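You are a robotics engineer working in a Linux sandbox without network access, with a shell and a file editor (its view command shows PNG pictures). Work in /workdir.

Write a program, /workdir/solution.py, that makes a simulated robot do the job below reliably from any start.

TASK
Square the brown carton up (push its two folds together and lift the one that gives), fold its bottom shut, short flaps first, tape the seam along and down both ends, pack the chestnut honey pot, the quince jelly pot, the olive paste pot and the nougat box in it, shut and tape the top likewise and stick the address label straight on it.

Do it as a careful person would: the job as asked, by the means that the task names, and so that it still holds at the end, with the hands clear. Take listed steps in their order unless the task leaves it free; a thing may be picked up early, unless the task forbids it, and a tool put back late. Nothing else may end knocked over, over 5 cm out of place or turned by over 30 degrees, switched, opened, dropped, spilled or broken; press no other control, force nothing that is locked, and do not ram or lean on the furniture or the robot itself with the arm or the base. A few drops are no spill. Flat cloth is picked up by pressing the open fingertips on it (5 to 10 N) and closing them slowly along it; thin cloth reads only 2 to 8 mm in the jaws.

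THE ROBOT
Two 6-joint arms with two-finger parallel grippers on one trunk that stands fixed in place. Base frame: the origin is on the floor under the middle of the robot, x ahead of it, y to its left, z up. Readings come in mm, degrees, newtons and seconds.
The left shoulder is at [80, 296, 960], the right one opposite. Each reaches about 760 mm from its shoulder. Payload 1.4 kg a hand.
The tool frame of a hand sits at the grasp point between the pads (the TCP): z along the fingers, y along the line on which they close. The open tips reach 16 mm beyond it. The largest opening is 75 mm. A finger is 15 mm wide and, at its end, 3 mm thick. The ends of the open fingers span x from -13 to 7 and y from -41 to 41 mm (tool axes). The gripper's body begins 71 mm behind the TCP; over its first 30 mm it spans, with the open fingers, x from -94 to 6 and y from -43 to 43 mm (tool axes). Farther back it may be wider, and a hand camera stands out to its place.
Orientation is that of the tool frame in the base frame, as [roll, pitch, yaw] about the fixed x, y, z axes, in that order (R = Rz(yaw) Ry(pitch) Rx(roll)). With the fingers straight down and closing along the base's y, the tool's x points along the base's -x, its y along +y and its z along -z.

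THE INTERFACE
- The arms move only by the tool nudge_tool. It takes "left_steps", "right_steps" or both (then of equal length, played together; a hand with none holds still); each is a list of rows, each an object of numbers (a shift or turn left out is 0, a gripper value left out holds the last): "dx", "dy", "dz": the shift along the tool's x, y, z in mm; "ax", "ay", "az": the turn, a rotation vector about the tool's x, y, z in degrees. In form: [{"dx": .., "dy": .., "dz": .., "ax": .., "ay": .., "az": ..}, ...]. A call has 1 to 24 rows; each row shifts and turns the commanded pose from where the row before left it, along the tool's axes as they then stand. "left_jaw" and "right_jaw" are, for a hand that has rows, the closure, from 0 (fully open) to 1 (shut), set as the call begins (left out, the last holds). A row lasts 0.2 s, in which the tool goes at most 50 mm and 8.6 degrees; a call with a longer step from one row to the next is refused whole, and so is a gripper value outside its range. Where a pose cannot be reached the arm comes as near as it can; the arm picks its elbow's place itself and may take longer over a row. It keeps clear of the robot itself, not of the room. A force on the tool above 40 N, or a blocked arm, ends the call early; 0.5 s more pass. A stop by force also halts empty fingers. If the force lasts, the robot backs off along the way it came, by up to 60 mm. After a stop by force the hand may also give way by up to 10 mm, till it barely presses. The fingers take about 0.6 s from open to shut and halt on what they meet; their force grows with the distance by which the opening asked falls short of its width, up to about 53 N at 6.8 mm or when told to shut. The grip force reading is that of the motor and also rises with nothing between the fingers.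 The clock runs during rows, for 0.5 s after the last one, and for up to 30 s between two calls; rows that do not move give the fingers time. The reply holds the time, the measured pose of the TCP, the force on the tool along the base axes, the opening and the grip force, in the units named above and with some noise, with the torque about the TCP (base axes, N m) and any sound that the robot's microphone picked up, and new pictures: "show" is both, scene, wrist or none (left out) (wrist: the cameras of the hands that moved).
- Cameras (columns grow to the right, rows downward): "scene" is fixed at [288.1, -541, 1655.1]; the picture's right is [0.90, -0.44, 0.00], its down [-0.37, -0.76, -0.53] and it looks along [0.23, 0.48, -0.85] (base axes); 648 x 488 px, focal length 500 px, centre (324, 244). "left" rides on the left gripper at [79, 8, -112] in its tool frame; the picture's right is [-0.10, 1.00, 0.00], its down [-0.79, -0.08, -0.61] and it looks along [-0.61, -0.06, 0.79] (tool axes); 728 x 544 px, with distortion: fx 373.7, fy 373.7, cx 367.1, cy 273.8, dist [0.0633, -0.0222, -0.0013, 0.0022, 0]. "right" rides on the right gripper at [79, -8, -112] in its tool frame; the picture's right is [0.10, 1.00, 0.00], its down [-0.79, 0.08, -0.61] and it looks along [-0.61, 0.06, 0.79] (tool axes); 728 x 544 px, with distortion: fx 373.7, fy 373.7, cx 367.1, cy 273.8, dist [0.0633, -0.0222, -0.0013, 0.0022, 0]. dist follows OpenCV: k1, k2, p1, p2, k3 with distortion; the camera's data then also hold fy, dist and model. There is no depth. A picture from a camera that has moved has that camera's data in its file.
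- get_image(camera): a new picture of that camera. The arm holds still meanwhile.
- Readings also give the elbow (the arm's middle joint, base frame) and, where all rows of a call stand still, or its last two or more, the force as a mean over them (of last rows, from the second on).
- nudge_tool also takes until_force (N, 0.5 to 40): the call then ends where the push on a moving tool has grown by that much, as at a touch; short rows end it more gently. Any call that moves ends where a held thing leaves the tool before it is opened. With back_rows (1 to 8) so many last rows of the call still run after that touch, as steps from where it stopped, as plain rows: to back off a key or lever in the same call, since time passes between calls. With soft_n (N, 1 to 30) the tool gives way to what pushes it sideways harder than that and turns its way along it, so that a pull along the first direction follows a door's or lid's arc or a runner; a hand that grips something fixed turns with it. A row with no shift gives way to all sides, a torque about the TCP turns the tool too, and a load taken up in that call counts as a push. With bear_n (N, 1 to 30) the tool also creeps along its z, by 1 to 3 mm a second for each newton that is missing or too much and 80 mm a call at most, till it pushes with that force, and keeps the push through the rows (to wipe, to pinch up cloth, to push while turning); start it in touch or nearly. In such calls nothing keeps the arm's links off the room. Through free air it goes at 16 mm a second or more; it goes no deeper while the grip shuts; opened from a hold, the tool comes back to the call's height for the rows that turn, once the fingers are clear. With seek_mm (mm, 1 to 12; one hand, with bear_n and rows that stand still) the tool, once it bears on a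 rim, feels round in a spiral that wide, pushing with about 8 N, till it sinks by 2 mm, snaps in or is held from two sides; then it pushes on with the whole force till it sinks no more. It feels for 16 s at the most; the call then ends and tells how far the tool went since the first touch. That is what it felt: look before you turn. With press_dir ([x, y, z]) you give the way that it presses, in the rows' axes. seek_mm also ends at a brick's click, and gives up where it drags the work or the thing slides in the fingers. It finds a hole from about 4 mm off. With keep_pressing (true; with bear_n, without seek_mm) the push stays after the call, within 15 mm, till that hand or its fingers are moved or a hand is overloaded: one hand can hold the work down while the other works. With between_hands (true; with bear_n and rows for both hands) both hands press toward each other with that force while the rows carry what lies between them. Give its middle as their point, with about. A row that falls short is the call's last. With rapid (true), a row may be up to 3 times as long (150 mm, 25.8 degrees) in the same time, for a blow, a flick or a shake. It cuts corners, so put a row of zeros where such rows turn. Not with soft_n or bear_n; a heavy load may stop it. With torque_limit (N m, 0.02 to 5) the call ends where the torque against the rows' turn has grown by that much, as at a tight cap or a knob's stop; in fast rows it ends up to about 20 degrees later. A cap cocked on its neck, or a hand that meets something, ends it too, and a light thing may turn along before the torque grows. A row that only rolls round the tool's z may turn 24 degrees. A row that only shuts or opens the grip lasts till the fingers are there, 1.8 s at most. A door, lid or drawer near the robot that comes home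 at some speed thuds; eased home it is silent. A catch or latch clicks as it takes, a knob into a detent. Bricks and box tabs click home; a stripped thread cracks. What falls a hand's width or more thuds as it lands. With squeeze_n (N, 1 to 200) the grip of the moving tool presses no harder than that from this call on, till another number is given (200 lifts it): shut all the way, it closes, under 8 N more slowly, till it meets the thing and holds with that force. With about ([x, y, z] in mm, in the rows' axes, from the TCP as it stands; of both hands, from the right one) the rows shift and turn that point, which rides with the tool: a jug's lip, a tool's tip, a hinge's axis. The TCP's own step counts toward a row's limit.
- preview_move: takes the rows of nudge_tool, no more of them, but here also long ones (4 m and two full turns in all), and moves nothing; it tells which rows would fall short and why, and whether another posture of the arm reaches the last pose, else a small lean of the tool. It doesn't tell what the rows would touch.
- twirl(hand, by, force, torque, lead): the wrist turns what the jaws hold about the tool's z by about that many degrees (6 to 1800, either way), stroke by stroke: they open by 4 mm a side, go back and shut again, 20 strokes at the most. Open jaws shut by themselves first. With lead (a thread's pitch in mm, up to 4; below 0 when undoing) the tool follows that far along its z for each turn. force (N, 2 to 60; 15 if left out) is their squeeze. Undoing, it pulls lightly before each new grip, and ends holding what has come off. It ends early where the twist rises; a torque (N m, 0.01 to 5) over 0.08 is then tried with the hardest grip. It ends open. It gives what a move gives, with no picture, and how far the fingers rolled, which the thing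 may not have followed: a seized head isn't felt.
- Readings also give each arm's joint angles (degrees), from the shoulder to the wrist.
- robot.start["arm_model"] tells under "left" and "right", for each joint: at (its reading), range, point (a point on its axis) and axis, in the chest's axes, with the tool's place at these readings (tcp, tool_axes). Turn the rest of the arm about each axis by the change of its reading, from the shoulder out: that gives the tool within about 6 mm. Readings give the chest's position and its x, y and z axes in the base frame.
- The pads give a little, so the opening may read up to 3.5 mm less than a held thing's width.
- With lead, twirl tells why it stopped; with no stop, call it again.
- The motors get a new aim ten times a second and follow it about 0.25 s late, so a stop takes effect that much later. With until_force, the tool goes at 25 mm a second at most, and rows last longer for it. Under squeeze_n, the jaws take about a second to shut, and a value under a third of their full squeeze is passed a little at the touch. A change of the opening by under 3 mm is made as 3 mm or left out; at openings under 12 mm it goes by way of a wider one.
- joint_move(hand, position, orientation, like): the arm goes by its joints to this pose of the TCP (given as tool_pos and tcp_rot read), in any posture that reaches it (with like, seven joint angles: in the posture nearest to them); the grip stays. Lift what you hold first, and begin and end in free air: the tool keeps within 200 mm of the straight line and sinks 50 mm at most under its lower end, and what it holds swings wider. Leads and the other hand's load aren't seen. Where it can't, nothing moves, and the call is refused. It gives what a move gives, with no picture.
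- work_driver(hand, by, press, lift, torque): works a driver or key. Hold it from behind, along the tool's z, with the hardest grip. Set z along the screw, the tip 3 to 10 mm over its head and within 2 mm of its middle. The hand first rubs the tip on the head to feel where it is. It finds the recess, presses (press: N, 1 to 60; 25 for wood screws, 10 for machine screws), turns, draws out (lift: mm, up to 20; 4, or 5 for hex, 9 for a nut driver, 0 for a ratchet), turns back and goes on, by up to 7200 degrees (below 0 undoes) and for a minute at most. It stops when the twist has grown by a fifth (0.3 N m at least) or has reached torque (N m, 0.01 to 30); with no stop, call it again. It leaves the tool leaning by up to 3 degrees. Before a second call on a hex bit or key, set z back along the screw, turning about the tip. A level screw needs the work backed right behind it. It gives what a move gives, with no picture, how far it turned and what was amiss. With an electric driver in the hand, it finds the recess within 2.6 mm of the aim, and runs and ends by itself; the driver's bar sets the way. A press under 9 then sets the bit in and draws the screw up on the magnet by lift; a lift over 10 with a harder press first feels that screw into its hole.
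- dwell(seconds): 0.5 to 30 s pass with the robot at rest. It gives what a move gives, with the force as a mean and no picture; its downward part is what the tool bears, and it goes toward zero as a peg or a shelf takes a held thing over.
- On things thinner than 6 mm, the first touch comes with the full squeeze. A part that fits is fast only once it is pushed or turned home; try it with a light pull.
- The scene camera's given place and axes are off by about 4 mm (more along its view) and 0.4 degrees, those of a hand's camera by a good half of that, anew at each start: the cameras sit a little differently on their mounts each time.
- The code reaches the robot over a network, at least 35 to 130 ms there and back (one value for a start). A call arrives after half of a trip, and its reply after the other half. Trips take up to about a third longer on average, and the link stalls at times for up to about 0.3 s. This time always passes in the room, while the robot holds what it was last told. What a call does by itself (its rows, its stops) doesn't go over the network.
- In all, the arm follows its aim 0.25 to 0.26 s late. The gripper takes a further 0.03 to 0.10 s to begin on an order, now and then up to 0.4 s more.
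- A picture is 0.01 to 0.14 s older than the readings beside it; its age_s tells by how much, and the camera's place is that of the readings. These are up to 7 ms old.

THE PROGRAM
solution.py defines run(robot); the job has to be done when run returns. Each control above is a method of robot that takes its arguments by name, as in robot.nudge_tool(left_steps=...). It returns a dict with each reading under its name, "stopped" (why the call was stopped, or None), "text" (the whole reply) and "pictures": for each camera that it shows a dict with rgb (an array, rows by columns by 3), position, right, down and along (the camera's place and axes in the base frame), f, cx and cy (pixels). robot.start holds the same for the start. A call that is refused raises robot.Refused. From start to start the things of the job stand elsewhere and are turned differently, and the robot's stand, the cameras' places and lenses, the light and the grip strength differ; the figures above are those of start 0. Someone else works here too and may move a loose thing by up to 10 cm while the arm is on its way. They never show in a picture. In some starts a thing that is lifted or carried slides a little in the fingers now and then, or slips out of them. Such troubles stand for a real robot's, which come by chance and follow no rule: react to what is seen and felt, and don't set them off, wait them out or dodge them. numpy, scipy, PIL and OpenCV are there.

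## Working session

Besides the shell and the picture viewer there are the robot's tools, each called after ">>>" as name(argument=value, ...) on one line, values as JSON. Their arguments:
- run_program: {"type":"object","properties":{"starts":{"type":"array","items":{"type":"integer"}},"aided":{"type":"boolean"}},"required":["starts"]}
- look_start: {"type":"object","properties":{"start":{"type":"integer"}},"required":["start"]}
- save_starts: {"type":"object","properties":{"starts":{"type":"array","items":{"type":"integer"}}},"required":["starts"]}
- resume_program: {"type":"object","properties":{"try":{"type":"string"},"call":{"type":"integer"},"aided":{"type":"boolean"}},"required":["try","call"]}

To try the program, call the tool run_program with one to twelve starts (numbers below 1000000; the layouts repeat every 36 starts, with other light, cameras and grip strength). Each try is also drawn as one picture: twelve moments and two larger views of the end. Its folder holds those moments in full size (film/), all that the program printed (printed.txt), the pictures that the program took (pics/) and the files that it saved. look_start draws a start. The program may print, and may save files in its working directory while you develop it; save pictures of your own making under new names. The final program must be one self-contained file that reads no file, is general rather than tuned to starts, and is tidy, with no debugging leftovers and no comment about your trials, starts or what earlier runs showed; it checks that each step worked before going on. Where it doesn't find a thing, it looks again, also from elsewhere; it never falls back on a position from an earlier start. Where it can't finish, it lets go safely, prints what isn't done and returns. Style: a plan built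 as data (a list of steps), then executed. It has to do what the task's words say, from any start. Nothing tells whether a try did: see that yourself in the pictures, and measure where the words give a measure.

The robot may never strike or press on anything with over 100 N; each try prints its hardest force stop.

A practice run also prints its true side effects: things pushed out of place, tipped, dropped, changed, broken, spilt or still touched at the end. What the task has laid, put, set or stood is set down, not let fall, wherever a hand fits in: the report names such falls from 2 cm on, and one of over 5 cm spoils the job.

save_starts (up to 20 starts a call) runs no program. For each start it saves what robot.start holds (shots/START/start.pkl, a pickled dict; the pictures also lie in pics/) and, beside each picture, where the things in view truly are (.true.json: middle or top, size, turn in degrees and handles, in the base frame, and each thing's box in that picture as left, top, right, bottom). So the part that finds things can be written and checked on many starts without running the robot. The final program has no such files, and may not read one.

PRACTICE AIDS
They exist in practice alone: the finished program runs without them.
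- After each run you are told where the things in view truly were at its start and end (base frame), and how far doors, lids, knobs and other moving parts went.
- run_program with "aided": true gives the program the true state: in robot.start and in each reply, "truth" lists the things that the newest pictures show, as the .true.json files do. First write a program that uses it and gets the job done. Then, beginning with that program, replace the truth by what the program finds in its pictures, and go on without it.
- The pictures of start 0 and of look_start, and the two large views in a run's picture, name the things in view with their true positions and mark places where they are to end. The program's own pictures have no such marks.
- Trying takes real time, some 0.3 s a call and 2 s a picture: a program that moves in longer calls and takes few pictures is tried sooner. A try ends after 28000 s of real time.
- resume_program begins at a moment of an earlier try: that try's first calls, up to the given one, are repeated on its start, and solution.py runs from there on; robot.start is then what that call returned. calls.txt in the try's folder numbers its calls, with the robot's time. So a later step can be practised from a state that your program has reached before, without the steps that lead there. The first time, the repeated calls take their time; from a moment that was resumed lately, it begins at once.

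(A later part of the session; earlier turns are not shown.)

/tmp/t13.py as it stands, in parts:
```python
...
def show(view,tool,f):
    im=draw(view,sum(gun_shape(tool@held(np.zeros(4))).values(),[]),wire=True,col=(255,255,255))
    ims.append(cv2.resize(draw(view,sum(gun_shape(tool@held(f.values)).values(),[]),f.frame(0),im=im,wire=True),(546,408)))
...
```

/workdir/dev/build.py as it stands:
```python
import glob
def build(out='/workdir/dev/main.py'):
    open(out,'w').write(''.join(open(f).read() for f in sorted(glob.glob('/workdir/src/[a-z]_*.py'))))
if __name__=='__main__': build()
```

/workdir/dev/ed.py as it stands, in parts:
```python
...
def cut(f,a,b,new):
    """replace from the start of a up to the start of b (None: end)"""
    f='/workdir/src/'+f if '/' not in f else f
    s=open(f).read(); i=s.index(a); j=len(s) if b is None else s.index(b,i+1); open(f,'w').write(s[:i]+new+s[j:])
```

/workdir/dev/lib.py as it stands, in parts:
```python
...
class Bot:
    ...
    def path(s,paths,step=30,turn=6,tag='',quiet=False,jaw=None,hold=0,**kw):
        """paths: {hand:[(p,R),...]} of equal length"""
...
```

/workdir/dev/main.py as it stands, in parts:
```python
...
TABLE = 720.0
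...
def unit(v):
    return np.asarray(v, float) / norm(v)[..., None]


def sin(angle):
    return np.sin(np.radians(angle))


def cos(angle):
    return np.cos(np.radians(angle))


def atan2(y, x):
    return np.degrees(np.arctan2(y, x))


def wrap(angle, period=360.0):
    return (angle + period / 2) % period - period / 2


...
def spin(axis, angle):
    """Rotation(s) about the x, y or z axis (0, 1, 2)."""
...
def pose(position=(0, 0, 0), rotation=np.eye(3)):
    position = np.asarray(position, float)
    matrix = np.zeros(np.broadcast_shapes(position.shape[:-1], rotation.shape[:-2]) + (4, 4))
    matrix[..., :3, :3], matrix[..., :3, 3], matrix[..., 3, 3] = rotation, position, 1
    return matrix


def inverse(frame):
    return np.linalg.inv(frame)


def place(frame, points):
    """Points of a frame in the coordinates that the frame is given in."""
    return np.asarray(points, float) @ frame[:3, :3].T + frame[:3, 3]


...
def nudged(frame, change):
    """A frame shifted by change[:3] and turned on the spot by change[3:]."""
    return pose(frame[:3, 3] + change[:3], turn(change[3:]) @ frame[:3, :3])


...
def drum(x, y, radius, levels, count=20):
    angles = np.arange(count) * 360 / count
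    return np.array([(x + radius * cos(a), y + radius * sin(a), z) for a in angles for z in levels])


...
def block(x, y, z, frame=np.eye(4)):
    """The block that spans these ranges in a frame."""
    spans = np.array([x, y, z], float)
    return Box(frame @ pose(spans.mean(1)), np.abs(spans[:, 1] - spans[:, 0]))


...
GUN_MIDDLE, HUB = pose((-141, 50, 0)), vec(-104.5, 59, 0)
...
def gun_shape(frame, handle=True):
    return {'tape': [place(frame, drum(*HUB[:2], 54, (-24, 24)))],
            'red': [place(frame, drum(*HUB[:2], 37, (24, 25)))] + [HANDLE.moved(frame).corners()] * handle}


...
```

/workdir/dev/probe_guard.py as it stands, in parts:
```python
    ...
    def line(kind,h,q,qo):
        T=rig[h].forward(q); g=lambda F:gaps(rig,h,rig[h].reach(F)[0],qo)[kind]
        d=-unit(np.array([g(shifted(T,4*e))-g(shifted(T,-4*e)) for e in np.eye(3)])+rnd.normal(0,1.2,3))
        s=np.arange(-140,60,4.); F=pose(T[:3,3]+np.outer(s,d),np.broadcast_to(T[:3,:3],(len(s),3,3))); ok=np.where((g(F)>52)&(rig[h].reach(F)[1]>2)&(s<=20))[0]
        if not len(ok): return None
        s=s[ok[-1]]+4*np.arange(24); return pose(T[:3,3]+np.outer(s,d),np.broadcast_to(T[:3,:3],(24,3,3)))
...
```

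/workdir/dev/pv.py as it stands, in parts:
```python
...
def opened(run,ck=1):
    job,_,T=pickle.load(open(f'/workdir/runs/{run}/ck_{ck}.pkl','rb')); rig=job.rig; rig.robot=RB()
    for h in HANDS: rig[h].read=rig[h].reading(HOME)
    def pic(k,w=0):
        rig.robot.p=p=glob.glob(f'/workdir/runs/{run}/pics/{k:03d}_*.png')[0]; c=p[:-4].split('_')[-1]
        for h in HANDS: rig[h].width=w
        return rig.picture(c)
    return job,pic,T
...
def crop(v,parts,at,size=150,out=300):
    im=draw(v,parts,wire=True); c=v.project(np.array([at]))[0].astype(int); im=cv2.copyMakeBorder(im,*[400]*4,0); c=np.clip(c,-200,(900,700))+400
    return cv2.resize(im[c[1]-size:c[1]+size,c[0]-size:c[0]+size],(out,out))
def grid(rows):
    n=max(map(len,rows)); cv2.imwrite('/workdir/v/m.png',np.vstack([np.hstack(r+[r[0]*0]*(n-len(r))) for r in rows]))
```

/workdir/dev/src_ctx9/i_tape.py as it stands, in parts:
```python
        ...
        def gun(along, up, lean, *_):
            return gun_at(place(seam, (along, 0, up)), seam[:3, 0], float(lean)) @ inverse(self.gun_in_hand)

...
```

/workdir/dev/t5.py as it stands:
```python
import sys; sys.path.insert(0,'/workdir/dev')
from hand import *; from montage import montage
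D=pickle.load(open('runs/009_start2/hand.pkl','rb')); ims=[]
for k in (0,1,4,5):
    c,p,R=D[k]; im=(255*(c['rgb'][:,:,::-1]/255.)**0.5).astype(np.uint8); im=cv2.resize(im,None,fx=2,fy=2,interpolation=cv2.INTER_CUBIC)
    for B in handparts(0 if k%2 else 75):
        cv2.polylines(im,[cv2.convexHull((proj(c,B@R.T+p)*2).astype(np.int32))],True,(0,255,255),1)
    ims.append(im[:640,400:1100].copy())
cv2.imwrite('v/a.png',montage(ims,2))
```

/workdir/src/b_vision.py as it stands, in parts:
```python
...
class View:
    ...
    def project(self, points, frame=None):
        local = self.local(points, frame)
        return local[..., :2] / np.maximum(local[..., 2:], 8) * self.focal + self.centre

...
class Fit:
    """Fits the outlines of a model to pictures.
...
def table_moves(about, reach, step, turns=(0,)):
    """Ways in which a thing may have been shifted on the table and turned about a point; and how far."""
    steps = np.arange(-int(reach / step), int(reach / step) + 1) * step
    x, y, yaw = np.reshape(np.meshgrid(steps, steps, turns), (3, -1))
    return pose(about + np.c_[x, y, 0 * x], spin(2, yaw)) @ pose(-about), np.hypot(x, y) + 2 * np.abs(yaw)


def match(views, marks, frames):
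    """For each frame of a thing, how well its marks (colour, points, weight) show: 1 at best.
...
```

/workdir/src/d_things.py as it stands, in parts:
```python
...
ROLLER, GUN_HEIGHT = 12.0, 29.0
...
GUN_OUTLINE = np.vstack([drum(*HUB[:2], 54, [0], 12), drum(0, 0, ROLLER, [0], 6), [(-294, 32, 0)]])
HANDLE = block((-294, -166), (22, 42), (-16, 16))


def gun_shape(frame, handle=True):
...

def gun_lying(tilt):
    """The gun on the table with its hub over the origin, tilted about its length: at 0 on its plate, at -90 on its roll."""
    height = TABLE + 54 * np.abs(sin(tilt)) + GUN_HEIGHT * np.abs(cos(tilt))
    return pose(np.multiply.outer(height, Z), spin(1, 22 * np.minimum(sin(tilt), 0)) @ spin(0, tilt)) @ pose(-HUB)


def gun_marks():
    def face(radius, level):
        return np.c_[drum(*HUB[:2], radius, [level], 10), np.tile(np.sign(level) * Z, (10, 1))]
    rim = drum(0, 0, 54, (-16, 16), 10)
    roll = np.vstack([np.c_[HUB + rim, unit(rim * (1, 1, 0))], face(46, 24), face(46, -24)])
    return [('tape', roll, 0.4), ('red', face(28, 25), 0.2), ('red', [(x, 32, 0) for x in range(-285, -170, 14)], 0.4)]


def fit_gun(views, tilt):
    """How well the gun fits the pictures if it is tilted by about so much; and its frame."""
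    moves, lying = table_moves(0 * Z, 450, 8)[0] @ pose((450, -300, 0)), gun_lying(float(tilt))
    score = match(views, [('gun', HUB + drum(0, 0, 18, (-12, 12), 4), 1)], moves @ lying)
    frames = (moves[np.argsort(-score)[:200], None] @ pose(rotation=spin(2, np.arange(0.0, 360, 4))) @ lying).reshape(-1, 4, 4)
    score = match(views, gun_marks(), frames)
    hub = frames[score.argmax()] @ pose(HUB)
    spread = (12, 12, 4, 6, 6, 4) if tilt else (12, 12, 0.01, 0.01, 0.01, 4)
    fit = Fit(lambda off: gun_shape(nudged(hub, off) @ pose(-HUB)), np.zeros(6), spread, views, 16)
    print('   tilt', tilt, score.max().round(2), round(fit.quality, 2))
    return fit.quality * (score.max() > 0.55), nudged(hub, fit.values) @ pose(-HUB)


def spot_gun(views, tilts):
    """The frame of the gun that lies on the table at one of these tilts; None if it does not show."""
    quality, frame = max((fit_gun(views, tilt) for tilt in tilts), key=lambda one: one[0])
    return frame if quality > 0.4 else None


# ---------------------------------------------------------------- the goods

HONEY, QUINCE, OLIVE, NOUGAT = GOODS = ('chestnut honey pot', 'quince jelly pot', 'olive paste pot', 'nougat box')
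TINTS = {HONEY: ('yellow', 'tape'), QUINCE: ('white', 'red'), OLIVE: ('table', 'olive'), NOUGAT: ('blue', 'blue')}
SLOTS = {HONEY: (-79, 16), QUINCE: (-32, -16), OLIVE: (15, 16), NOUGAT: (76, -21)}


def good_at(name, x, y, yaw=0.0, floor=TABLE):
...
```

```bash
cd /workdir && cat dev/pv.py /tmp/t5.py dev/runner.py dev/simgun.py dev/stub.sh dev/auto.sh
```

```text
"""views from a run's saved pictures"""
from dv import *
import json,glob,re
class RB:
    def get_image(s,camera):
        d=json.load(open(s.p[:-3]+'json')); d['rgb']=cv2.imread(s.p)[:,:,::-1]; return {'pictures':{camera:d}}
def opened(run,ck=1):
    job,_,T=pickle.load(open(f'/workdir/runs/{run}/ck_{ck}.pkl','rb')); rig=job.rig; rig.robot=RB()
    for h in HANDS: rig[h].read=rig[h].reading(HOME)
    def pic(k,w=0):
        rig.robot.p=p=glob.glob(f'/workdir/runs/{run}/pics/{k:03d}_*.png')[0]; c=p[:-4].split('_')[-1]
        for h in HANDS: rig[h].width=w
        return rig.picture(c)
    return job,pic,T
def pics(run): return [(int(os.path.basename(p).split('_')[0]),p[:-4].split('_')[-1]) for p in sorted(glob.glob(f'/workdir/runs/{run}/pics/*.png'),key=lambda p:int(os.path.basename(p).split('_')[0]))]
def crop(v,parts,at,size=150,out=300):
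    im=draw(v,parts,wire=True); c=v.project(np.array([at]))[0].astype(int); im=cv2.copyMakeBorder(im,*[400]*4,0); c=np.clip(c,-200,(900,700))+400
    return cv2.resize(im[c[1]-size:c[1]+size,c[0]-size:c[0]+size],(out,out))
def grid(rows):
    n=max(map(len,rows)); cv2.imwrite('/workdir/v/m.png',np.vstack([np.hstack(r+[r[0]*0]*(n-len(r))) for r in rows]))
import sys; sys.path.insert(0,'/workdir/dev')
from pv import *
import io,contextlib
rows=[]
for s,ks,w in ((246,(439,441,443,445,447),12),(250,(501,503,505,507,509),0),(252,(476,478,480,482,484),0),(229,(535,537,539,541,543),0),(249,(526,528,530,532,534),0)):
    job,pic,_=opened(f'115_start{s}'); vs=[pic(k,w) for k in ks]
    for n in (2,3,5):
        o=io.StringIO(); t=time.process_time()
        with contextlib.redirect_stdout(o): g=spot_gun(vs[:n],(0,-65,-90,180,90))
        print(s,n,f'{time.process_time()-t:.1f}s',o.getvalue().replace('   tilt','').replace('\n',' |'),None if g is None else ((g@GUN_MIDDLE)[:3,3],round(yaw_of(g[:3,0])),round(np.degrees(np.arctan2(g[2,1],g[2,2])))))
    if g is not None: rows.append([crop(v,sum(gun_shape(g).values(),[]),(g@GUN_MIDDLE)[:3,3],190,260) for v in vs])
grid(rows)
from dv import *
import contextlib
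def brief(job,tag,cams=('scene',)):
    rb=job.rig.robot; T={} if cams else dict(rb.fresh)
    for c in cams: job.rig.picture(c); T.update(rb.fresh)
    o=f'   [{tag}] #{rb.n}'
    for n,t in sorted(T.items(),key=lambda k:(k[0].split()[-2:],k[0])):
        c=[int(v) for v in t.get('centre',[])]
        if n=='brown carton': o+=f" C{c} y{t['yaw']:.0f} t{t['tilt']}"
        elif 'flap' in n or n.endswith('left wall'): o+=' '+''.join(w[0] for w in n.split()[2:]).replace('bf','B').replace('tf','T')+f"{t['now']:.0f}"
        elif c and 'carton' not in n:
            key=(c,round(t.get('yaw',0)),t.get('tilt',0)); was=SEEN.get(n); SEEN[n]=key
            if was is not None and (norm(np.subtract(c,was[0]))>3 or abs(key[2]-was[2])>3): o+=f" !{n[:12]}{c} y{key[1]} t{key[2]}"
    print(o.replace(', ',','))
SEEN={}; WATCH=[False]
def hook(job,tag,*a):
    if tag=='finger':
        h=a[0]; arm=job.rig[h]; F=flat_pose(*job.carton.spot); print('   ',h[0],'tip',place(inverse(F)@arm.tool,arm.point),'miss',a[1]@F[:3,:3],'F',arm.force@F[:3,:3])
        if WATCH[0] and h==LEFT:
            brief(job,'w',('scene',LEFT,RIGHT)); WATCH[0]+=1
            if WATCH[0]>9: raise SystemError
    elif tag=='taped': pack_views(job,a[0],f'taped_{job.rig.robot.n}.pkl',frame=a[1])
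    elif tag=='inhand':
        v=job.rig.picture(RIGHT); job.rig.picture('scene'); pack_views(job,[v],f'inhand_{job.rig.robot.n}.pkl',tool=job.rig[RIGHT].tool,G=job.gun_in_hand); brief(job,tag,())
    elif isinstance(tag,tuple):
        S=seam_of(job.carton); r=job.rig[RIGHT]; l=job.rig[LEFT]; I=lambda v:' '.join(str(int(round(x))) for x in v)
        print('  row',I(tag[:3]),'|',I(place(inverse(S)@r.tool,r.point)),'| F',I(r.force@S[:3,:3]),'| L',I(l.force@S[:3,:3]),f"| {job.rig.heard.count('rip')}{'s'*job.rig.heard.count('snap')}")
        if WATCH[0] and tag[0]<0:
            job.rig.picture(RIGHT); job.rig.picture('scene')
            if tag[1]>0: raise SystemError
    elif isinstance(tag,int):
        if WATCH[0]: brief(job,f'{tag} '+' '.join(str(o[:3].round()) for o in a[0].values()))
    elif isinstance(tag,str):
        if job.rig.robot.truth: brief(job,tag)
        if tag in('pinned','raised','held'):
            for h in HANDS: rep(job,h,'      ')
_fc=Job.find_carton
def fc(job,*a,**k):
    was,things=job.carton,dict(job.rig.things)
    try: return _fc(job,*a,**k)
    except Trouble: sheet(job,job.views,'lost.png'); raise
    finally: cs(job,f'   #{job.rig.robot.n} v{len(job.views)}'); pack_views(job,job.views,f'fc_{job.rig.robot.n}.pkl',was=was,things=things,a=a,k={x:y for x,y in k.items() if x!='others'},got=job.carton)
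Job.find_carton=fc
def go(robot,resume=None,until=None,plan=None):
    main.HOOK=hook; t=time.time(); plan=plan or PLAN; msg='done'
    with open('log.txt','w',buffering=1) as f, contextlib.redirect_stdout(f):
        if resume: job=restore(robot,resume[0],str(resume[1])); first=resume[1]+1; job.views=[]
        else: job=begin(robot); first=0
        for n,tr in job.rig.robot.truth.items():
            if 'centre' in tr: SEEN[n]=([int(v) for v in tr['centre']],round(tr.get('yaw',0)),tr.get('tilt',0))
        for k,(name,step,*a) in list(enumerate(plan))[first:until]:
            print(f'>> {k} {name} {time.time()-t:.0f}s')
            try: job.attempt(step,*a) if hasattr(job,'attempt') else step(job,*a)
            except Exception as e:
                msg=f'{k} {name}: {e!r} @'+'/'.join(f'{x.name}' for x in traceback.extract_tb(e.__traceback__)[1:]); print(msg)
                if not isinstance(e,Trouble): traceback.print_exc(file=f)
                brief(job,'fail',('scene',LEFT,RIGHT)); break
            if k and job.rig.robot.truth: brief(job,'end')
            save(job,str(k))
    print(msg,f'{time.time()-t:.0f}s cpu{time.process_time():.0f}')
    return job
def auto(robot,*cands):
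    import re
    def when(c): return float(re.search(rf'== {c[1]} call \d+ t([\d.]+)',open(f'/workdir/runs/{c[0]}/log.txt').read())[1])
    c=min(cands,key=lambda c:abs(when(c)-robot.start['t'])); print(c,when(c),robot.start['t'])
    return go(robot,resume=c[:2],until=c[2])
"""a gun that has fallen anywhere: can it be taken again?"""
from sim import *
import copy
BUMP=[0]
_tg=Job.turn_gun
def tg(job,goal):
    g=job.room_for_gun(gun_between(job.gun,goal,np.linspace(0,1,12)))[0]; _tg(job,goal); BUMP[0]=max(BUMP[0],min(g[0],0)-g.min())
Job.turn_gun=tg
def case(s):
    out=io.StringIO(); res=[]
    with contextlib.redirect_stdout(out):
        job=make(s)
        for name,f,*a in PLAN[1:9]: job.attempt(f,*a)
        job.bring_to(job.bench); t=time.process_time(); job.take_gun(); t=time.process_time()-t; job.put_gun(); job.clear_hands()
    first=out.getvalue().count('turn [')
    rng=np.random.default_rng(s); fake=job.rig.robot; start=place(job.holding(STROKE['to the end'][0])@GUN_IN_HAND,HUB); rest=place(job.gun_rest,HUB)
    for n in range(int(os.environ.get('N',12))):
        while True:
            hub=rest+(start-rest)*rng.uniform(.3,1)+rng.normal(0,80,3); yaw=rng.uniform(-180,180) if n%2 else rng.uniform(30,170)
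            g=flat_pose(*hub[:2],yaw,TABLE+GUN_HEIGHT)@pose(-HUB); o=place(g,GUN_OUTLINE); lf=job.rig.things['leaflet'][0].corners()
            if min(apart(o,c) for c in job.screens('gun','leaflet'))>0 and apart(o,lf)>-12 and place(g,(-141,50,0))[0]>job.front+20: break
        o=io.StringIO()
        with contextlib.redirect_stdout(o):
            job.keep_gun(g); msg=''; BUMP[0]=0
            try: job.attempt(Job.take_gun); job.put_gun(); job.clear_hands()
            except Trouble as e: msg=f'FAIL({hub[:2].round()} {yaw:.0f} {str(e)[4:40]})'; job.stand_back()
        v=o.getvalue(); res.append(f"{v.count('turn [')}"+'d'*min(5,v.count('draw')//2)+'r'*v.count('RETRY')+'B'*v.count('BUG')+msg+f'<{BUMP[0]:.0f}>'*int(BUMP[0]>3))
    return f'{s} first{first} {t:.1f}s: '+' '.join(res)
if __name__=='__main__':
    with mp.Pool(2) as p:
        for r in p.imap(case,[int(a) for a in sys.argv[1:]]): print(r,flush=True)
#!/bin/bash
cat > /workdir/solution.py <<F
import os; os.environ['OPENBLAS_NUM_THREADS']='1'
import sys; sys.path.insert(0,'/workdir/dev')
from runner import *
def run(robot): go(robot$1)
F
#!/bin/bash
cat > /workdir/solution.py <<F
import os; os.environ['OPENBLAS_NUM_THREADS']='1'
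import sys; sys.path.insert(0,'/workdir/dev')
from runner import *
def run(robot): auto(robot,$1)
F
```

```bash
cd /workdir && cat > /tmp/t6.py <<'E'
import sys; sys.path.insert(0,'/workdir/dev')
from pv import *
job,pic,_=opened('115_start229'); vs=[pic(k,0) for k in (535,537,539,541,543)]
g=pose((505,-504,747),spin(2,145)@spin(0,180))@inverse(GUN_MIDDLE)
r1=[crop(v,[],(505,-504,747),170,330) for v in vs[:4]]
r2=[crop(v,sum(gun_shape(g).values(),[]),(505,-504,747),170,330) for v in vs[:4]]
grid([r1,r2])
E
python dev/build.py; python /tmp/t6.py; sed -n 1,60p dev/dv.py
```

```text
"""development harness: checkpoints, logging"""
import sys, pickle, os, time, traceback, gzip
sys.path.insert(0,'/workdir/dev')
from main import *
import main
np.set_printoptions(precision=1,suppress=True,linewidth=220)
class Proxy:
    def __init__(s,r,n=0): s._r=r; s.n=n; s.start=r.start; s.Refused=r.Refused; s.truth={}; s.t=0; s.fresh={}
    def __getattr__(s,k):
        f=getattr(s._r,k)
        def g(**kw):
            r=f(**kw); s.n+=1; s.t=r.get('t',s.t)
            if r.get('truth'): s.fresh={t['name']:t for t in r['truth']}; s.truth.update(s.fresh)
            if r.get('stopped'): print(f'  STOP#{s.n}',r['stopped'][:110])
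            for l in r.get('text','').split('\n'):
                if not l.startswith(('heard: rip','left_','right_','t:','chest','left joints','right joints','stopped','taken','force stops','stops so')) and l.strip() and 'stops so far' not in l: print(f'  #{s.n}',l[:150])
            return r
        return g
def state(job,tag='',cams=('scene',),gun=False,names=()):
    rb=job.rig.robot; T={}; vs=[]
    for c in cams: vs.append(job.rig.picture(c)); T.update(rb.fresh)
    o=f'{tag} #{rb.n} |'
    for n,t in sorted(T.items(),key=lambda k:(k[0].split()[-2:],k[0])):
        if n=='brown carton': o+=f" C{[int(v) for v in t['centre']]} y{t['yaw']:.0f} t{t['tilt']}"
        elif 'flap' in n or 'wall' in n:
            if n.endswith(('right wall','back wall')) and 'brown carton left wall' in T: continue
            o+=' '+''.join(w[0] for w in n.split()[2:]).replace('bf','B').replace('tf','T')+f"{t['now']:.0f}"
        elif ('gun' in n and gun) or ('tape' in n and 'gun' not in n) or any(k in n for k in names): o+=f" {n[:10]}{t.get('centre')} y{t.get('yaw')} t{t.get('tilt')}"
    print(o); return vs
def rep(job,h,tag=''):
    a=job.rig[h]; e=change_between(a.tool,a.goal)
    print(f'{tag} {h[0]} p{a.tool[:3,3]} lag{e[:3]} {e[3:]} F{a.force} w{a.width} q{a.q.round().astype(int)}')
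def save(job,name):
    rb=job.rig.robot; job.rig.robot=None; keep={k:job.__dict__.pop(k) for k in ('views','fit') if k in job.__dict__}
    pickle.dump((job,rb.n,rb.truth),open(f'ck_{name}.pkl','wb')); job.rig.robot=rb; job.__dict__.update(keep); print(f'== {name} call {rb.n} t{rb.t}')
def restore(robot,run,name):
    job,n,truth=pickle.load(open(f'/workdir/runs/{run}/ck_{name}.pkl','rb')); job.rig.robot=Proxy(robot,n); job.rig.robot.truth=truth
    for a in job.rig.arms.values(): a.__dict__.setdefault('aim_known',True)
    job.__dict__.setdefault('gun',None); job.__dict__.setdefault('gun_hold',GUN_HOLD); job.rig.__dict__.setdefault('heard',[]); c=job.carton
    if c is not None and 'tipped' not in c.__dict__: job.keep(Carton(np.r_[place(c.frame,c.folds()[:2].mean(0))[:2],yaw_of(c.frame[:3,2])],c.opened))
    return job
def begin(robot):
    rb=Proxy(robot); rb.truth={t['name']:t for t in robot.start.get('truth',[])}; return Job(rb)
def dump(obj,name):
    for v in obj.get('views',[]): v.likeness={}; v.colours=v.colours.astype(np.float16)
    pickle.dump(obj,open(name,'wb'))
    for v in obj.get('views',[]): v.colours=v.colours.astype(np.float32)
def undump(name):
    obj=pickle.load(open(name,'rb'))
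    for v in obj.get('views',[]): v.colours=v.colours.astype(np.float32)
    return obj
def draw(view,parts=(),frame=None,col=(255,0,255),im=None,wire=False):
    if im is None:
        im=view.rgb[:,:,::-1].copy(); cv2.drawContours(im,cv2.findContours(view.hidden,1,1)[0],-1,(255,255,0),1)
    if wire:
        for p in parts: cv2.polylines(im,[cv2.convexHull(np.clip(view.project(p,frame)*8,-2e5,2e5).astype(np.int32))],True,col,1,shift=3)
    elif len(parts): cv2.drawContours(im,cv2.findContours(view.outline(parts,frame),1,1)[0],-1,col,1)
    return im
def truth_things(job):
    T=job.rig.robot.truth; job.rig.things.pop('unknown',None)
```

View /workdir/v/m.png

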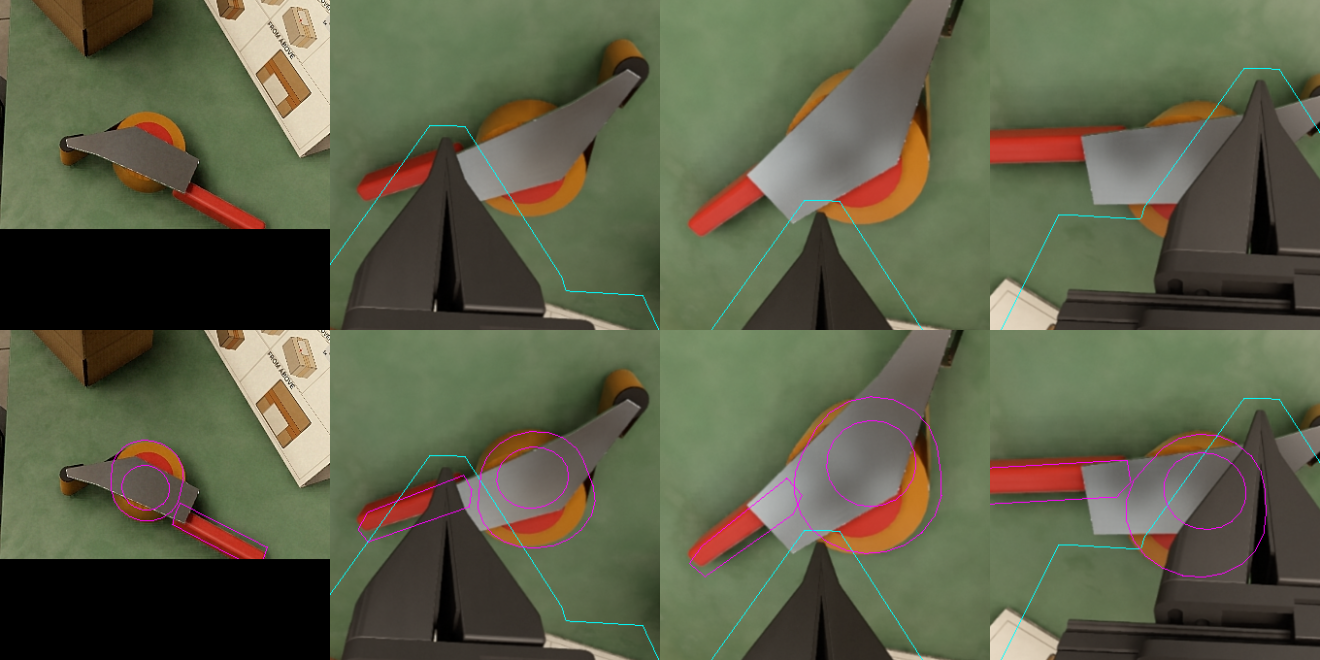

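```bash
cd /workdir && cat > /tmp/t6.py <<'E'
import sys; sys.path.insert(0,'/workdir/dev')
from pv import *
job,pic,_=opened('115_start229'); vs=[pic(k,0) for k in (535,537,539,541,543)]
g=pose((505,-504,747),spin(2,145)@spin(0,180))@inverse(GUN_MIDDLE)
hub=g@pose(HUB)
fit=Fit(lambda off: gun_shape(nudged(hub, off) @ pose(-HUB)), np.zeros(6), (12,12,.1,.1,.1,4), vs, 16); print(fit.values,fit.quality); g=nudged(hub,fit.values)@pose(-HUB)
xs,ys=np.meshgrid(np.arange(-220,30,.5),np.arange(-30,130,.5)); out=[]
for v in vs[:3]:
    p=v.project(place(g,np.dstack([xs,ys,0*xs-27]))).astype(np.float32); im=cv2.remap(v.rgb[:,:,::-1].copy(),p[...,0],p[...,1],1)
    for x in range(-200,30,50): cv2.line(im,(2*(x+220),0),(2*(x+220),400),(255,255,255),1)
    for y in range(0,130,50): cv2.line(im,(0,2*(y+30)),(600,2*(y+30)),(255,255,255),1)
    out.append(im)
grid([out])
E
python /tmp/t6.py
```

```text
[ 2.5 -6.  -0.   0.   0.  -1.5] 0.4280701754385965
```

View /workdir/v/m.png

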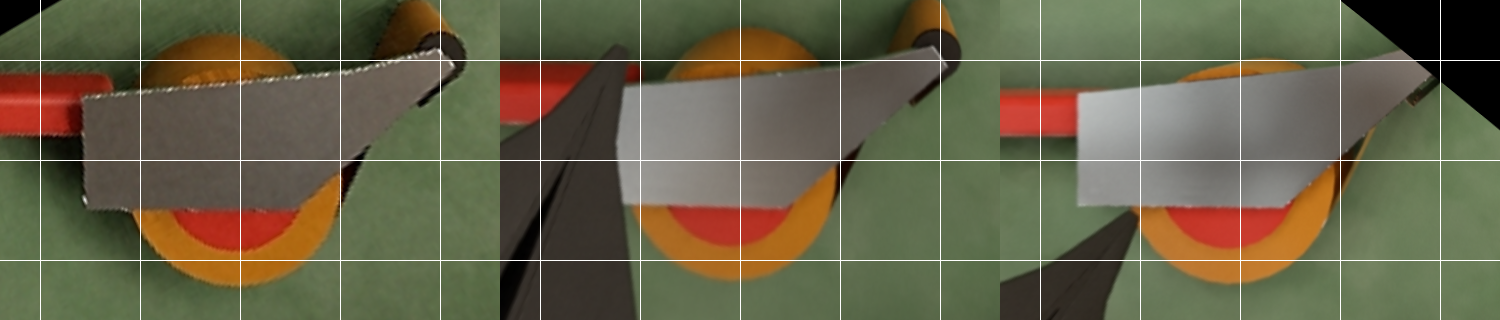

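```bash
cd /workdir && cat dev/ed.py && python - <<'E'
import sys; sys.path.insert(0,'dev')
from ed import *
s=open('src/d_things.py').read()
a=s.index('def gun_lying(tilt):'); b=s.index('# ---------------------------------------------------------------- the goods')
s=s[:a]+'''def gun_lying(tilt):
    """The gun on the table with its hub over the origin, tilted about its length: at 0 on its plate, at -90 on its roll."""
    height = TABLE + 54 * np.abs(sin(tilt)) + GUN_HEIGHT * np.abs(cos(tilt))
    return pose(np.multiply.outer(height, Z), spin(1, 22 * np.minimum(sin(tilt), 0)) @ spin(0, tilt)) @ pose(-HUB)


def tilt_of(gun):
    return wrap(90 * round(atan2(gun[2, 1], gun[2, 2]) / 90))


def gun_marks():
    def face(radius, level, middle=HUB[:2]):
        return np.c_[drum(*middle, radius, [level], 10), np.tile(np.sign(level) * Z, (10, 1))]
    rim = drum(0, 0, 54, (-16, 16), 10)
    roll = np.vstack([np.c_[HUB + rim, unit(rim * (1, 1, 0))], face(46, 24), face(46, -24)[1:5]])
    return [('tape', roll, 0.3), ('red', face(28, 25), 0.15), ('shaded white', face(22, -27, (-120, 44)), 0.15),
            ('red', [(x, 32, 0) for x in range(-285, -180, 14)], 0.4)]


def fit_gun(views, tilt):
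    """How well the gun fits the pictures if it is tilted by about so much; and its frame."""
    def shape(off):
        parts = gun_shape(nudged(hub, off) @ pose(-HUB))
        return {'gun': parts['tape'] + parts['red'][1:]} if tilt else parts
    moves, lying = table_moves(0 * Z, 450, 8)[0] @ pose((450, -300, 0)), gun_lying(float(tilt))
    score = match(views, [('gun', place(lying, HUB) + drum(0, 0, 18 + 27 * abs(cos(tilt)), [20], 12), 1)], moves)
    frames = (moves[np.argsort(-score)[:200], None] @ pose(rotation=spin(2, np.arange(0.0, 360, 4))) @ lying).reshape(-1, 4, 4)
    score = match(views, gun_marks(), frames)
    hub = frames[score.argmax()] @ pose(HUB)
    fit = Fit(shape, np.zeros(6), (12, 12, 3, 4, 4, 4) if tilt else (12, 12, 0.01, 0.01, 0.01, 4), views, 16,
              {'gun': [place(hub, PLATE - HUB)]})
    print('   tilt', tilt, score.max().round(2), round(fit.quality, 2))
    return fit.quality * score.max() * (score.max() > 0.5), nudged(hub, fit.values) @ pose(-HUB)


def spot_gun(views, tilts):
    """The frame of the gun that lies on the table at one of these tilts; None if it does not show."""
    quality, frame = max((fit_gun(views, tilt) for tilt in tilts), key=lambda one: one[0])
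    return frame if quality > 0.3 else None


'''+s[b:]
s=s.replace("HANDLE = block((-294, -166), (22, 42), (-16, 16))\n","HANDLE = block((-294, -166), (22, 42), (-16, 16))\nPLATE = np.array([(x, y, -27) for x, y in ((-181, 18), (-181, 75), (-75, 76), (4, 5), (-4, -4))])\n")
open('src/d_things.py','w').write(s)
E
python dev/build.py; sed -i 's/(0,-65,-90,180,90)/(0,-90,-180,90)/' /tmp/t5.py; python /tmp/t5.py
```

```text
def sub(f,a,b,n=1):
    f='/workdir/src/'+f if '/' not in f else f
    s=open(f).read(); assert s.count(a)>=1,(f,a); open(f,'w').write(s.replace(a,b,n))
def cut(f,a,b,new):
    """replace from the start of a up to the start of b (None: end)"""
    f='/workdir/src/'+f if '/' not in f else f
    s=open(f).read(); i=s.index(a); j=len(s) if b is None else s.index(b,i+1); open(f,'w').write(s[:i]+new+s[j:])
246 2 0.9s  0 0.52 0.17 | -90 0.71 0.51 | -180 0.51 0.29 | 90 0.67 0.42 | (array([ 482.9, -510.5,  769. ]), 70, -90)
246 3 1.2s  0 0.52 0.11 | -90 0.76 0.65 | -180 0.5 0.15 | 90 0.63 0.27 | (array([ 482.4, -507.9,  769.7]), 70, -90)
246 5 2.1s  0 0.58 0.19 | -90 0.8 0.74 | -180 0.53 0.12 | 90 0.67 0.4 | (array([ 483.8, -507.5,  766.8]), 71, -90)
250 2 1.0s  0 0.53 0.35 | -90 0.8 0.83 | -180 0.48 0.17 | 90 0.58 0.32 | (array([ 579.2, -470.8,  767.8]), 122, -88)
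250 3 1.5s  0 0.58 0.22 | -90 0.84 0.87 | -180 0.52 0.33 | 90 0.61 0.4 | (array([ 579.1, -471.2,  767.7]), 122, -89)
250 5 2.4s  0 0.6 0.27 | -90 0.84 0.83 | -180 0.53 0.29 | 90 0.62 0.33 | (array([ 579.1, -471.7,  767.3]), 122, -88)
252 2 1.1s  0 0.67 0.27 | -90 0.8 0.95 | -180 0.58 0.29 | 90 0.67 0.34 | (array([ 597.9, -491.3,  768.3]), 116, -90)
252 3 1.6s  0 0.68 0.31 | -90 0.83 0.93 | -180 0.61 0.3 | 90 0.68 0.4 | (array([ 597.3, -491.5,  768.2]), 116, -90)
252 5 2.4s  0 0.67 0.3 | -90 0.83 0.91 | -180 0.62 0.34 | 90 0.67 0.4 | (array([ 596.8, -491.3,  768.1]), 117, -90)
229 2 1.0s  0 0.47 0.2 | -90 0.58 0.19 | -180 0.44 0.19 | 90 0.5 0.34 | None
229 3 1.5s  0 0.47 0.22 | -90 0.58 0.24 | -180 0.44 0.19 | 90 0.5 0.25 | None
229 5 2.5s  0 0.4 0.16 | -90 0.49 0.16 | -180 0.4 0.1 | 90 0.57 0.17 | None
249 2 1.0s  0 0.65 0.4 | -90 0.81 0.95 | -180 0.62 0.53 | 90 0.69 0.4 | (array([ 683.8, -409. ,  766. ]), 90, -90)
249 3 1.5s  0 0.65 0.4 | -90 0.81 0.95 | -180 0.62 0.53 | 90 0.69 0.4 | (array([ 683.8, -409. ,  766. ]), 90, -90)
249 5 2.3s  0 0.65 0.43 | -90 0.82 0.96 | -180 0.62 0.49 | 90 0.69 0.4 | (array([ 682.2, -407.3,  765.9]), 90, -89)
```

View /workdir/v/m.png

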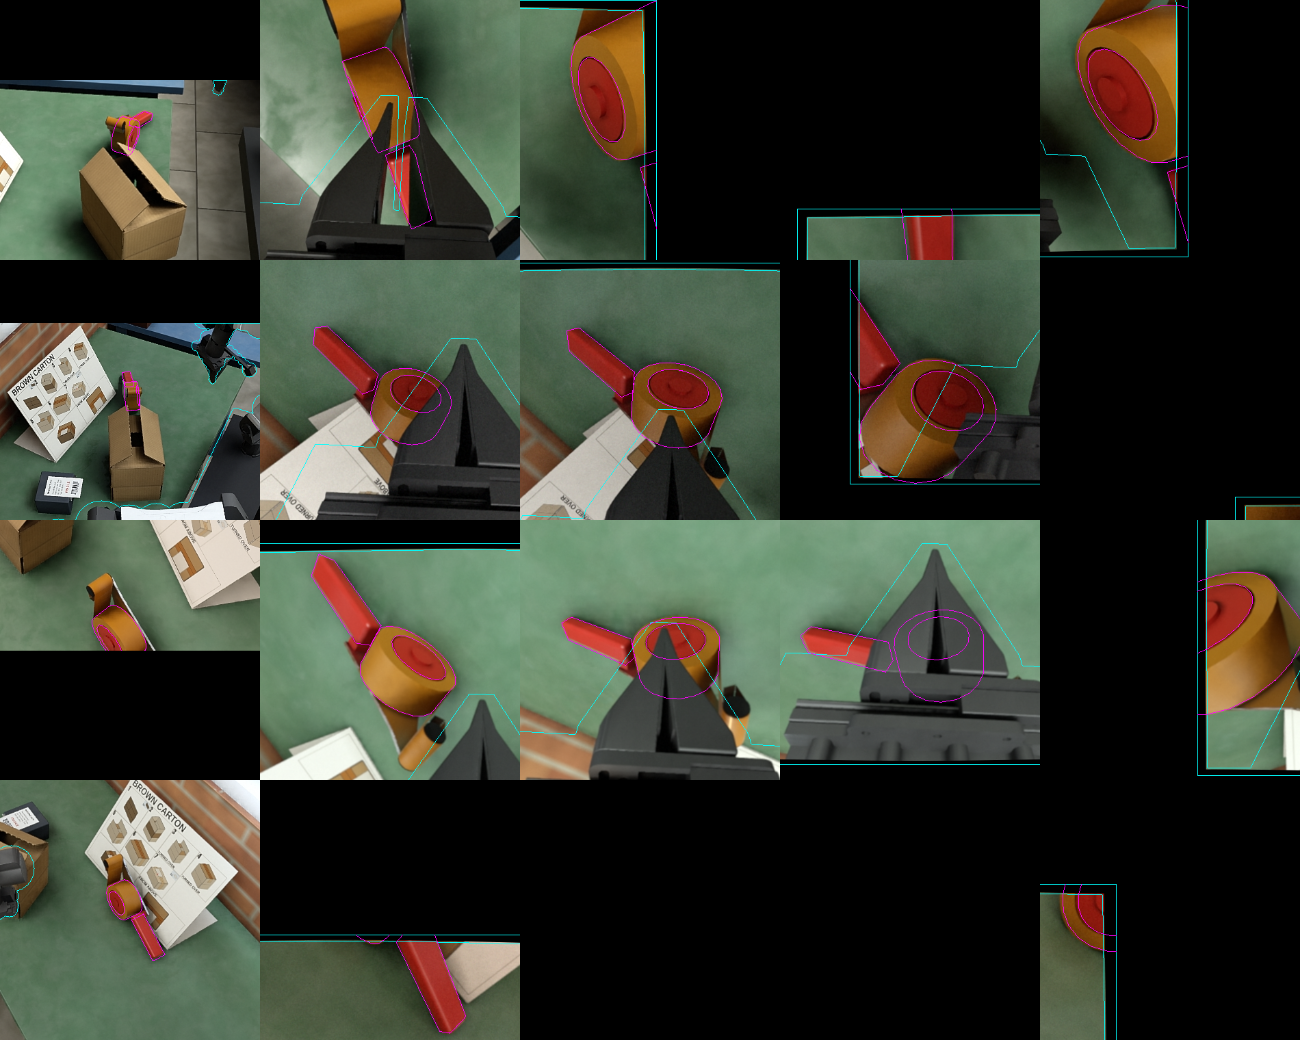

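```bash
cd /workdir && python - <<'E'
import sys; sys.path.insert(0,'dev')
from ed import *
cut('d_things.py','def gun_lying(tilt):','def tilt_of','''def gun_lying(tilt):
    """The gun with its roll on the origin, tilted about its length: at 0 it lies on its plate, at -90 on its roll."""
    height = TABLE + 54 * np.abs(sin(tilt)) + GUN_HEIGHT * np.abs(cos(tilt))
    hub = np.stack([0 * height, -33 * cos(tilt), height], -1)
    return pose(hub, spin(1, 22 * np.minimum(sin(tilt), 0)) @ spin(0, tilt)) @ pose(-HUB)


''')
cut('d_things.py','def fit_gun(views, tilt):','# ---------------------------------------------------------------- the goods','''def fit_gun(views, frames, tilt):
    """How well the gun fits the pictures if it lies so tilted near one of the frames; and its own frame."""
    def shape(off):
        parts = gun_shape(nudged(hub, off) @ pose(-HUB))
        return {'gun': parts['tape'] + parts['red'][1:]} if tilt else parts
    score = match(views, gun_marks(), frames @ gun_lying(tilt))
    hub = frames[score.argmax()] @ gun_lying(tilt) @ pose(HUB)
    fit = Fit(shape, np.zeros(6), (12, 12, 3, 4, 4, 4) if tilt else (12, 12, 0.01, 0.01, 0.01, 4), views, 16,
              {'gun': [place(hub, PLATE - HUB)]})
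    print('   tilt', tilt, score.max().round(2), round(fit.quality, 2))
    return fit.quality * score.max(), nudged(hub, fit.values) @ pose(-HUB)


def spot_gun(views, tilts):
    """The frame of the gun that lies on the table at one of these tilts; None if it does not show."""
    spots = table_moves(0 * Z, 450, 8)[0] @ pose((450, -300, 0))
    score = match(views, [('gun', drum(0, 0, 15, (TABLE + 35, TABLE + 50), 4), 1)], spots)
    frames = (spots[np.argsort(-score)[:250], None] @ pose(rotation=spin(2, np.arange(0.0, 360, 4)))).reshape(-1, 4, 4)
    quality, frame = max((fit_gun(views, frames, tilt) for tilt in tilts), key=lambda one: one[0])
    return frame if quality > 0.3 else None


''')
E
python dev/build.py; python /tmp/t5.py; grep -n "def spot_gun" -A22 dev/src_ctx18/d_things.py; grep -n "def find_gun" -A18 dev/src_ctx18/i_tape.py; ls runs | tail -30
```

```text
246 2 1.1s  0 0.5 0.19 | -90 0.71 0.51 | -180 0.51 0.21 | 90 0.67 0.42 | (array([ 482.9, -510.5,  769. ]), 70, -90)
246 3 1.5s  0 0.48 0.13 | -90 0.76 0.65 | -180 0.51 0.15 | 90 0.63 0.27 | (array([ 482.4, -507.9,  769.7]), 70, -90)
246 5 2.8s  0 0.52 0.17 | -90 0.8 0.74 | -180 0.54 0.14 | 90 0.67 0.4 | (array([ 483.8, -507.5,  766.8]), 71, -90)
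250 2 1.1s  0 0.53 0.32 | -90 0.8 0.83 | -180 0.5 0.39 | 90 0.58 0.32 | (array([ 579.2, -470.8,  767.8]), 122, -88)
250 3 1.6s  0 0.59 0.19 | -90 0.84 0.87 | -180 0.47 0.14 | 90 0.61 0.4 | (array([ 579.1, -471.2,  767.7]), 122, -89)
250 5 2.7s  0 0.6 0.27 | -90 0.84 0.83 | -180 0.45 0.13 | 90 0.62 0.33 | (array([ 579.1, -471.7,  767.3]), 122, -88)
252 2 1.1s  0 0.67 0.27 | -90 0.8 0.95 | -180 0.56 0.26 | 90 0.67 0.34 | (array([ 597.9, -491.3,  768.3]), 116, -90)
252 3 1.6s  0 0.68 0.31 | -90 0.83 0.93 | -180 0.58 0.31 | 90 0.68 0.4 | (array([ 597.3, -491.5,  768.2]), 116, -90)
252 5 2.7s  0 0.67 0.3 | -90 0.83 0.91 | -180 0.6 0.29 | 90 0.67 0.4 | (array([ 596.8, -491.3,  768.1]), 117, -90)
229 2 1.2s  0 0.47 0.12 | -90 0.58 0.19 | -180 0.78 0.95 | 90 0.58 0.16 | (array([ 507.4, -508.7,  744.9]), 145, 178)
229 3 1.6s  0 0.47 0.12 | -90 0.58 0.24 | -180 0.79 0.92 | 90 0.53 0.12 | (array([ 507.7, -509.8,  744.3]), 144, 177)
229 5 2.7s  0 0.41 0.16 | -90 0.49 0.16 | -180 0.8 0.92 | 90 0.54 0.11 | (array([ 507.2, -509.6,  743.7]), 144, 177)
249 2 1.1s  0 0.66 0.37 | -90 0.81 0.95 | -180 0.6 0.27 | 90 0.69 0.4 | (array([ 683.8, -409. ,  766. ]), 90, -90)
249 3 1.6s  0 0.66 0.37 | -90 0.81 0.95 | -180 0.6 0.27 | 90 0.69 0.4 | (array([ 683.8, -409. ,  766. ]), 90, -90)
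249 5 2.8s  0 0.64 0.34 | -90 0.82 0.96 | -180 0.6 0.38 | 90 0.69 0.4 | (array([ 682.2, -407.3,  765.9]), 90, -89)
43:def spot_gun(views):
44-    """The frame of the gun that lies on the table; None if it does not show."""
45-    frames = table_moves(vec(450, -300, TABLE), 450, 8)[0] @ flat_pose(450, -300, 0, TABLE + GUN_HEIGHT)
46-    score = match(views, [('red', drum(0, 0, 25, [25], 8), 0.5), ('tape', drum(0, 0, 46, [24], 12), 0.5)], frames)
47-    frames = frames[score.argmax()] @ pose(rotation=spin(2, np.arange(0.0, 360, 3))) @ pose(-HUB)
48-    turned_score = match(views, [('red', [(x, 32, 16) for x in range(-285, -170, 12)], 1)], frames)
49-    if min(score.max(), turned_score.max()) < 0.55:
50-        return None
51-    guess = frames[turned_score.argmax()]
52-    fit = Fit(lambda v: gun_shape(flat_pose(*v, guess[2, 3])), [*guess[:2, 3], yaw_of(guess[:3, 0])], (12, 12, 4), views, 16)
53-    return flat_pose(*fit.values, guess[2, 3]) if fit.quality > 0.4 else None
54-
55-
56-# ---------------------------------------------------------------- the goods
57-
58-HONEY, QUINCE, OLIVE, NOUGAT = GOODS = ('chestnut honey pot', 'quince jelly pot', 'olive paste pot', 'nougat box')
59-TINTS = {HONEY: ('yellow', 'tape'), QUINCE: ('white', 'red'), OLIVE: ('table', 'olive'), NOUGAT: ('blue', 'blue')}
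60-SLOTS = {HONEY: (-79, 16), QUINCE: (-32, -16), OLIVE: (15, 16), NOUGAT: (76, -21)}
61-
62-
63-def good_at(name, x, y, yaw=0.0, floor=TABLE):
64-    kind, size = (Box, (60, 40, 70)) if name == NOUGAT else (Drum, (52, 52, 66))
65-    return kind(flat_pose(x, y, yaw, floor + size[2] / 2), size)
4:    def find_gun(self):
5-        rig, views, gun = self.rig, [self.rig.picture('scene')], self.gun
6-        for y in (-520, -400, -640, -250):
7-            gun = spot_gun(views) if gun is None else gun
8-            target = vec(450, y, TABLE) if gun is None else place(gun, (-140, 45, 0))
9-            views += filter(None, [rig.look(RIGHT, target, vec(0.3, (y + 520) / 400, -1), 330)])
10-            gun = spot_gun(views)
11-            if gun is not None and len(views) > 1:
12-                self.gun, rig.things['gun'] = gun, gun_boxes(gun)
13-                return
14-        raise Trouble('the tape gun is not to be seen')
15-
16-    def turn_gun(self, goal):
17-        """Takes the gun by its handle and slides it over the table till it lies at the goal."""
18-        rig, random, count = self.rig, self.rig.random, 2000
19-        lean, along = random.uniform(-35, 35, count), random.uniform(-270, -195, count)
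20-        grips = gun_grasp(lean, random.choice([0, 180], count), along)
21-        ways = np.array([self.gun, self.gun, *between(self.gun, goal, 30, 12), goal]) @ grips[:, None]
22-        ways[:, [0, -1]] = ways[:, [0, -1]] @ pose(-55 * Z)
106_start216
106_start218
106_start221
106_start223
106_start224
106_start227
107_start227
108_start227
109_start227
110_start228
110_start231
110_start233
110_start234
110_start236
110_start237
111_start238
111_start242
111_start243
111_start244
111_start247
111_start248
112_start242
113_start242
114_start242
115_start229
115_start243
115_start246
115_start249
115_start250
115_start252
```

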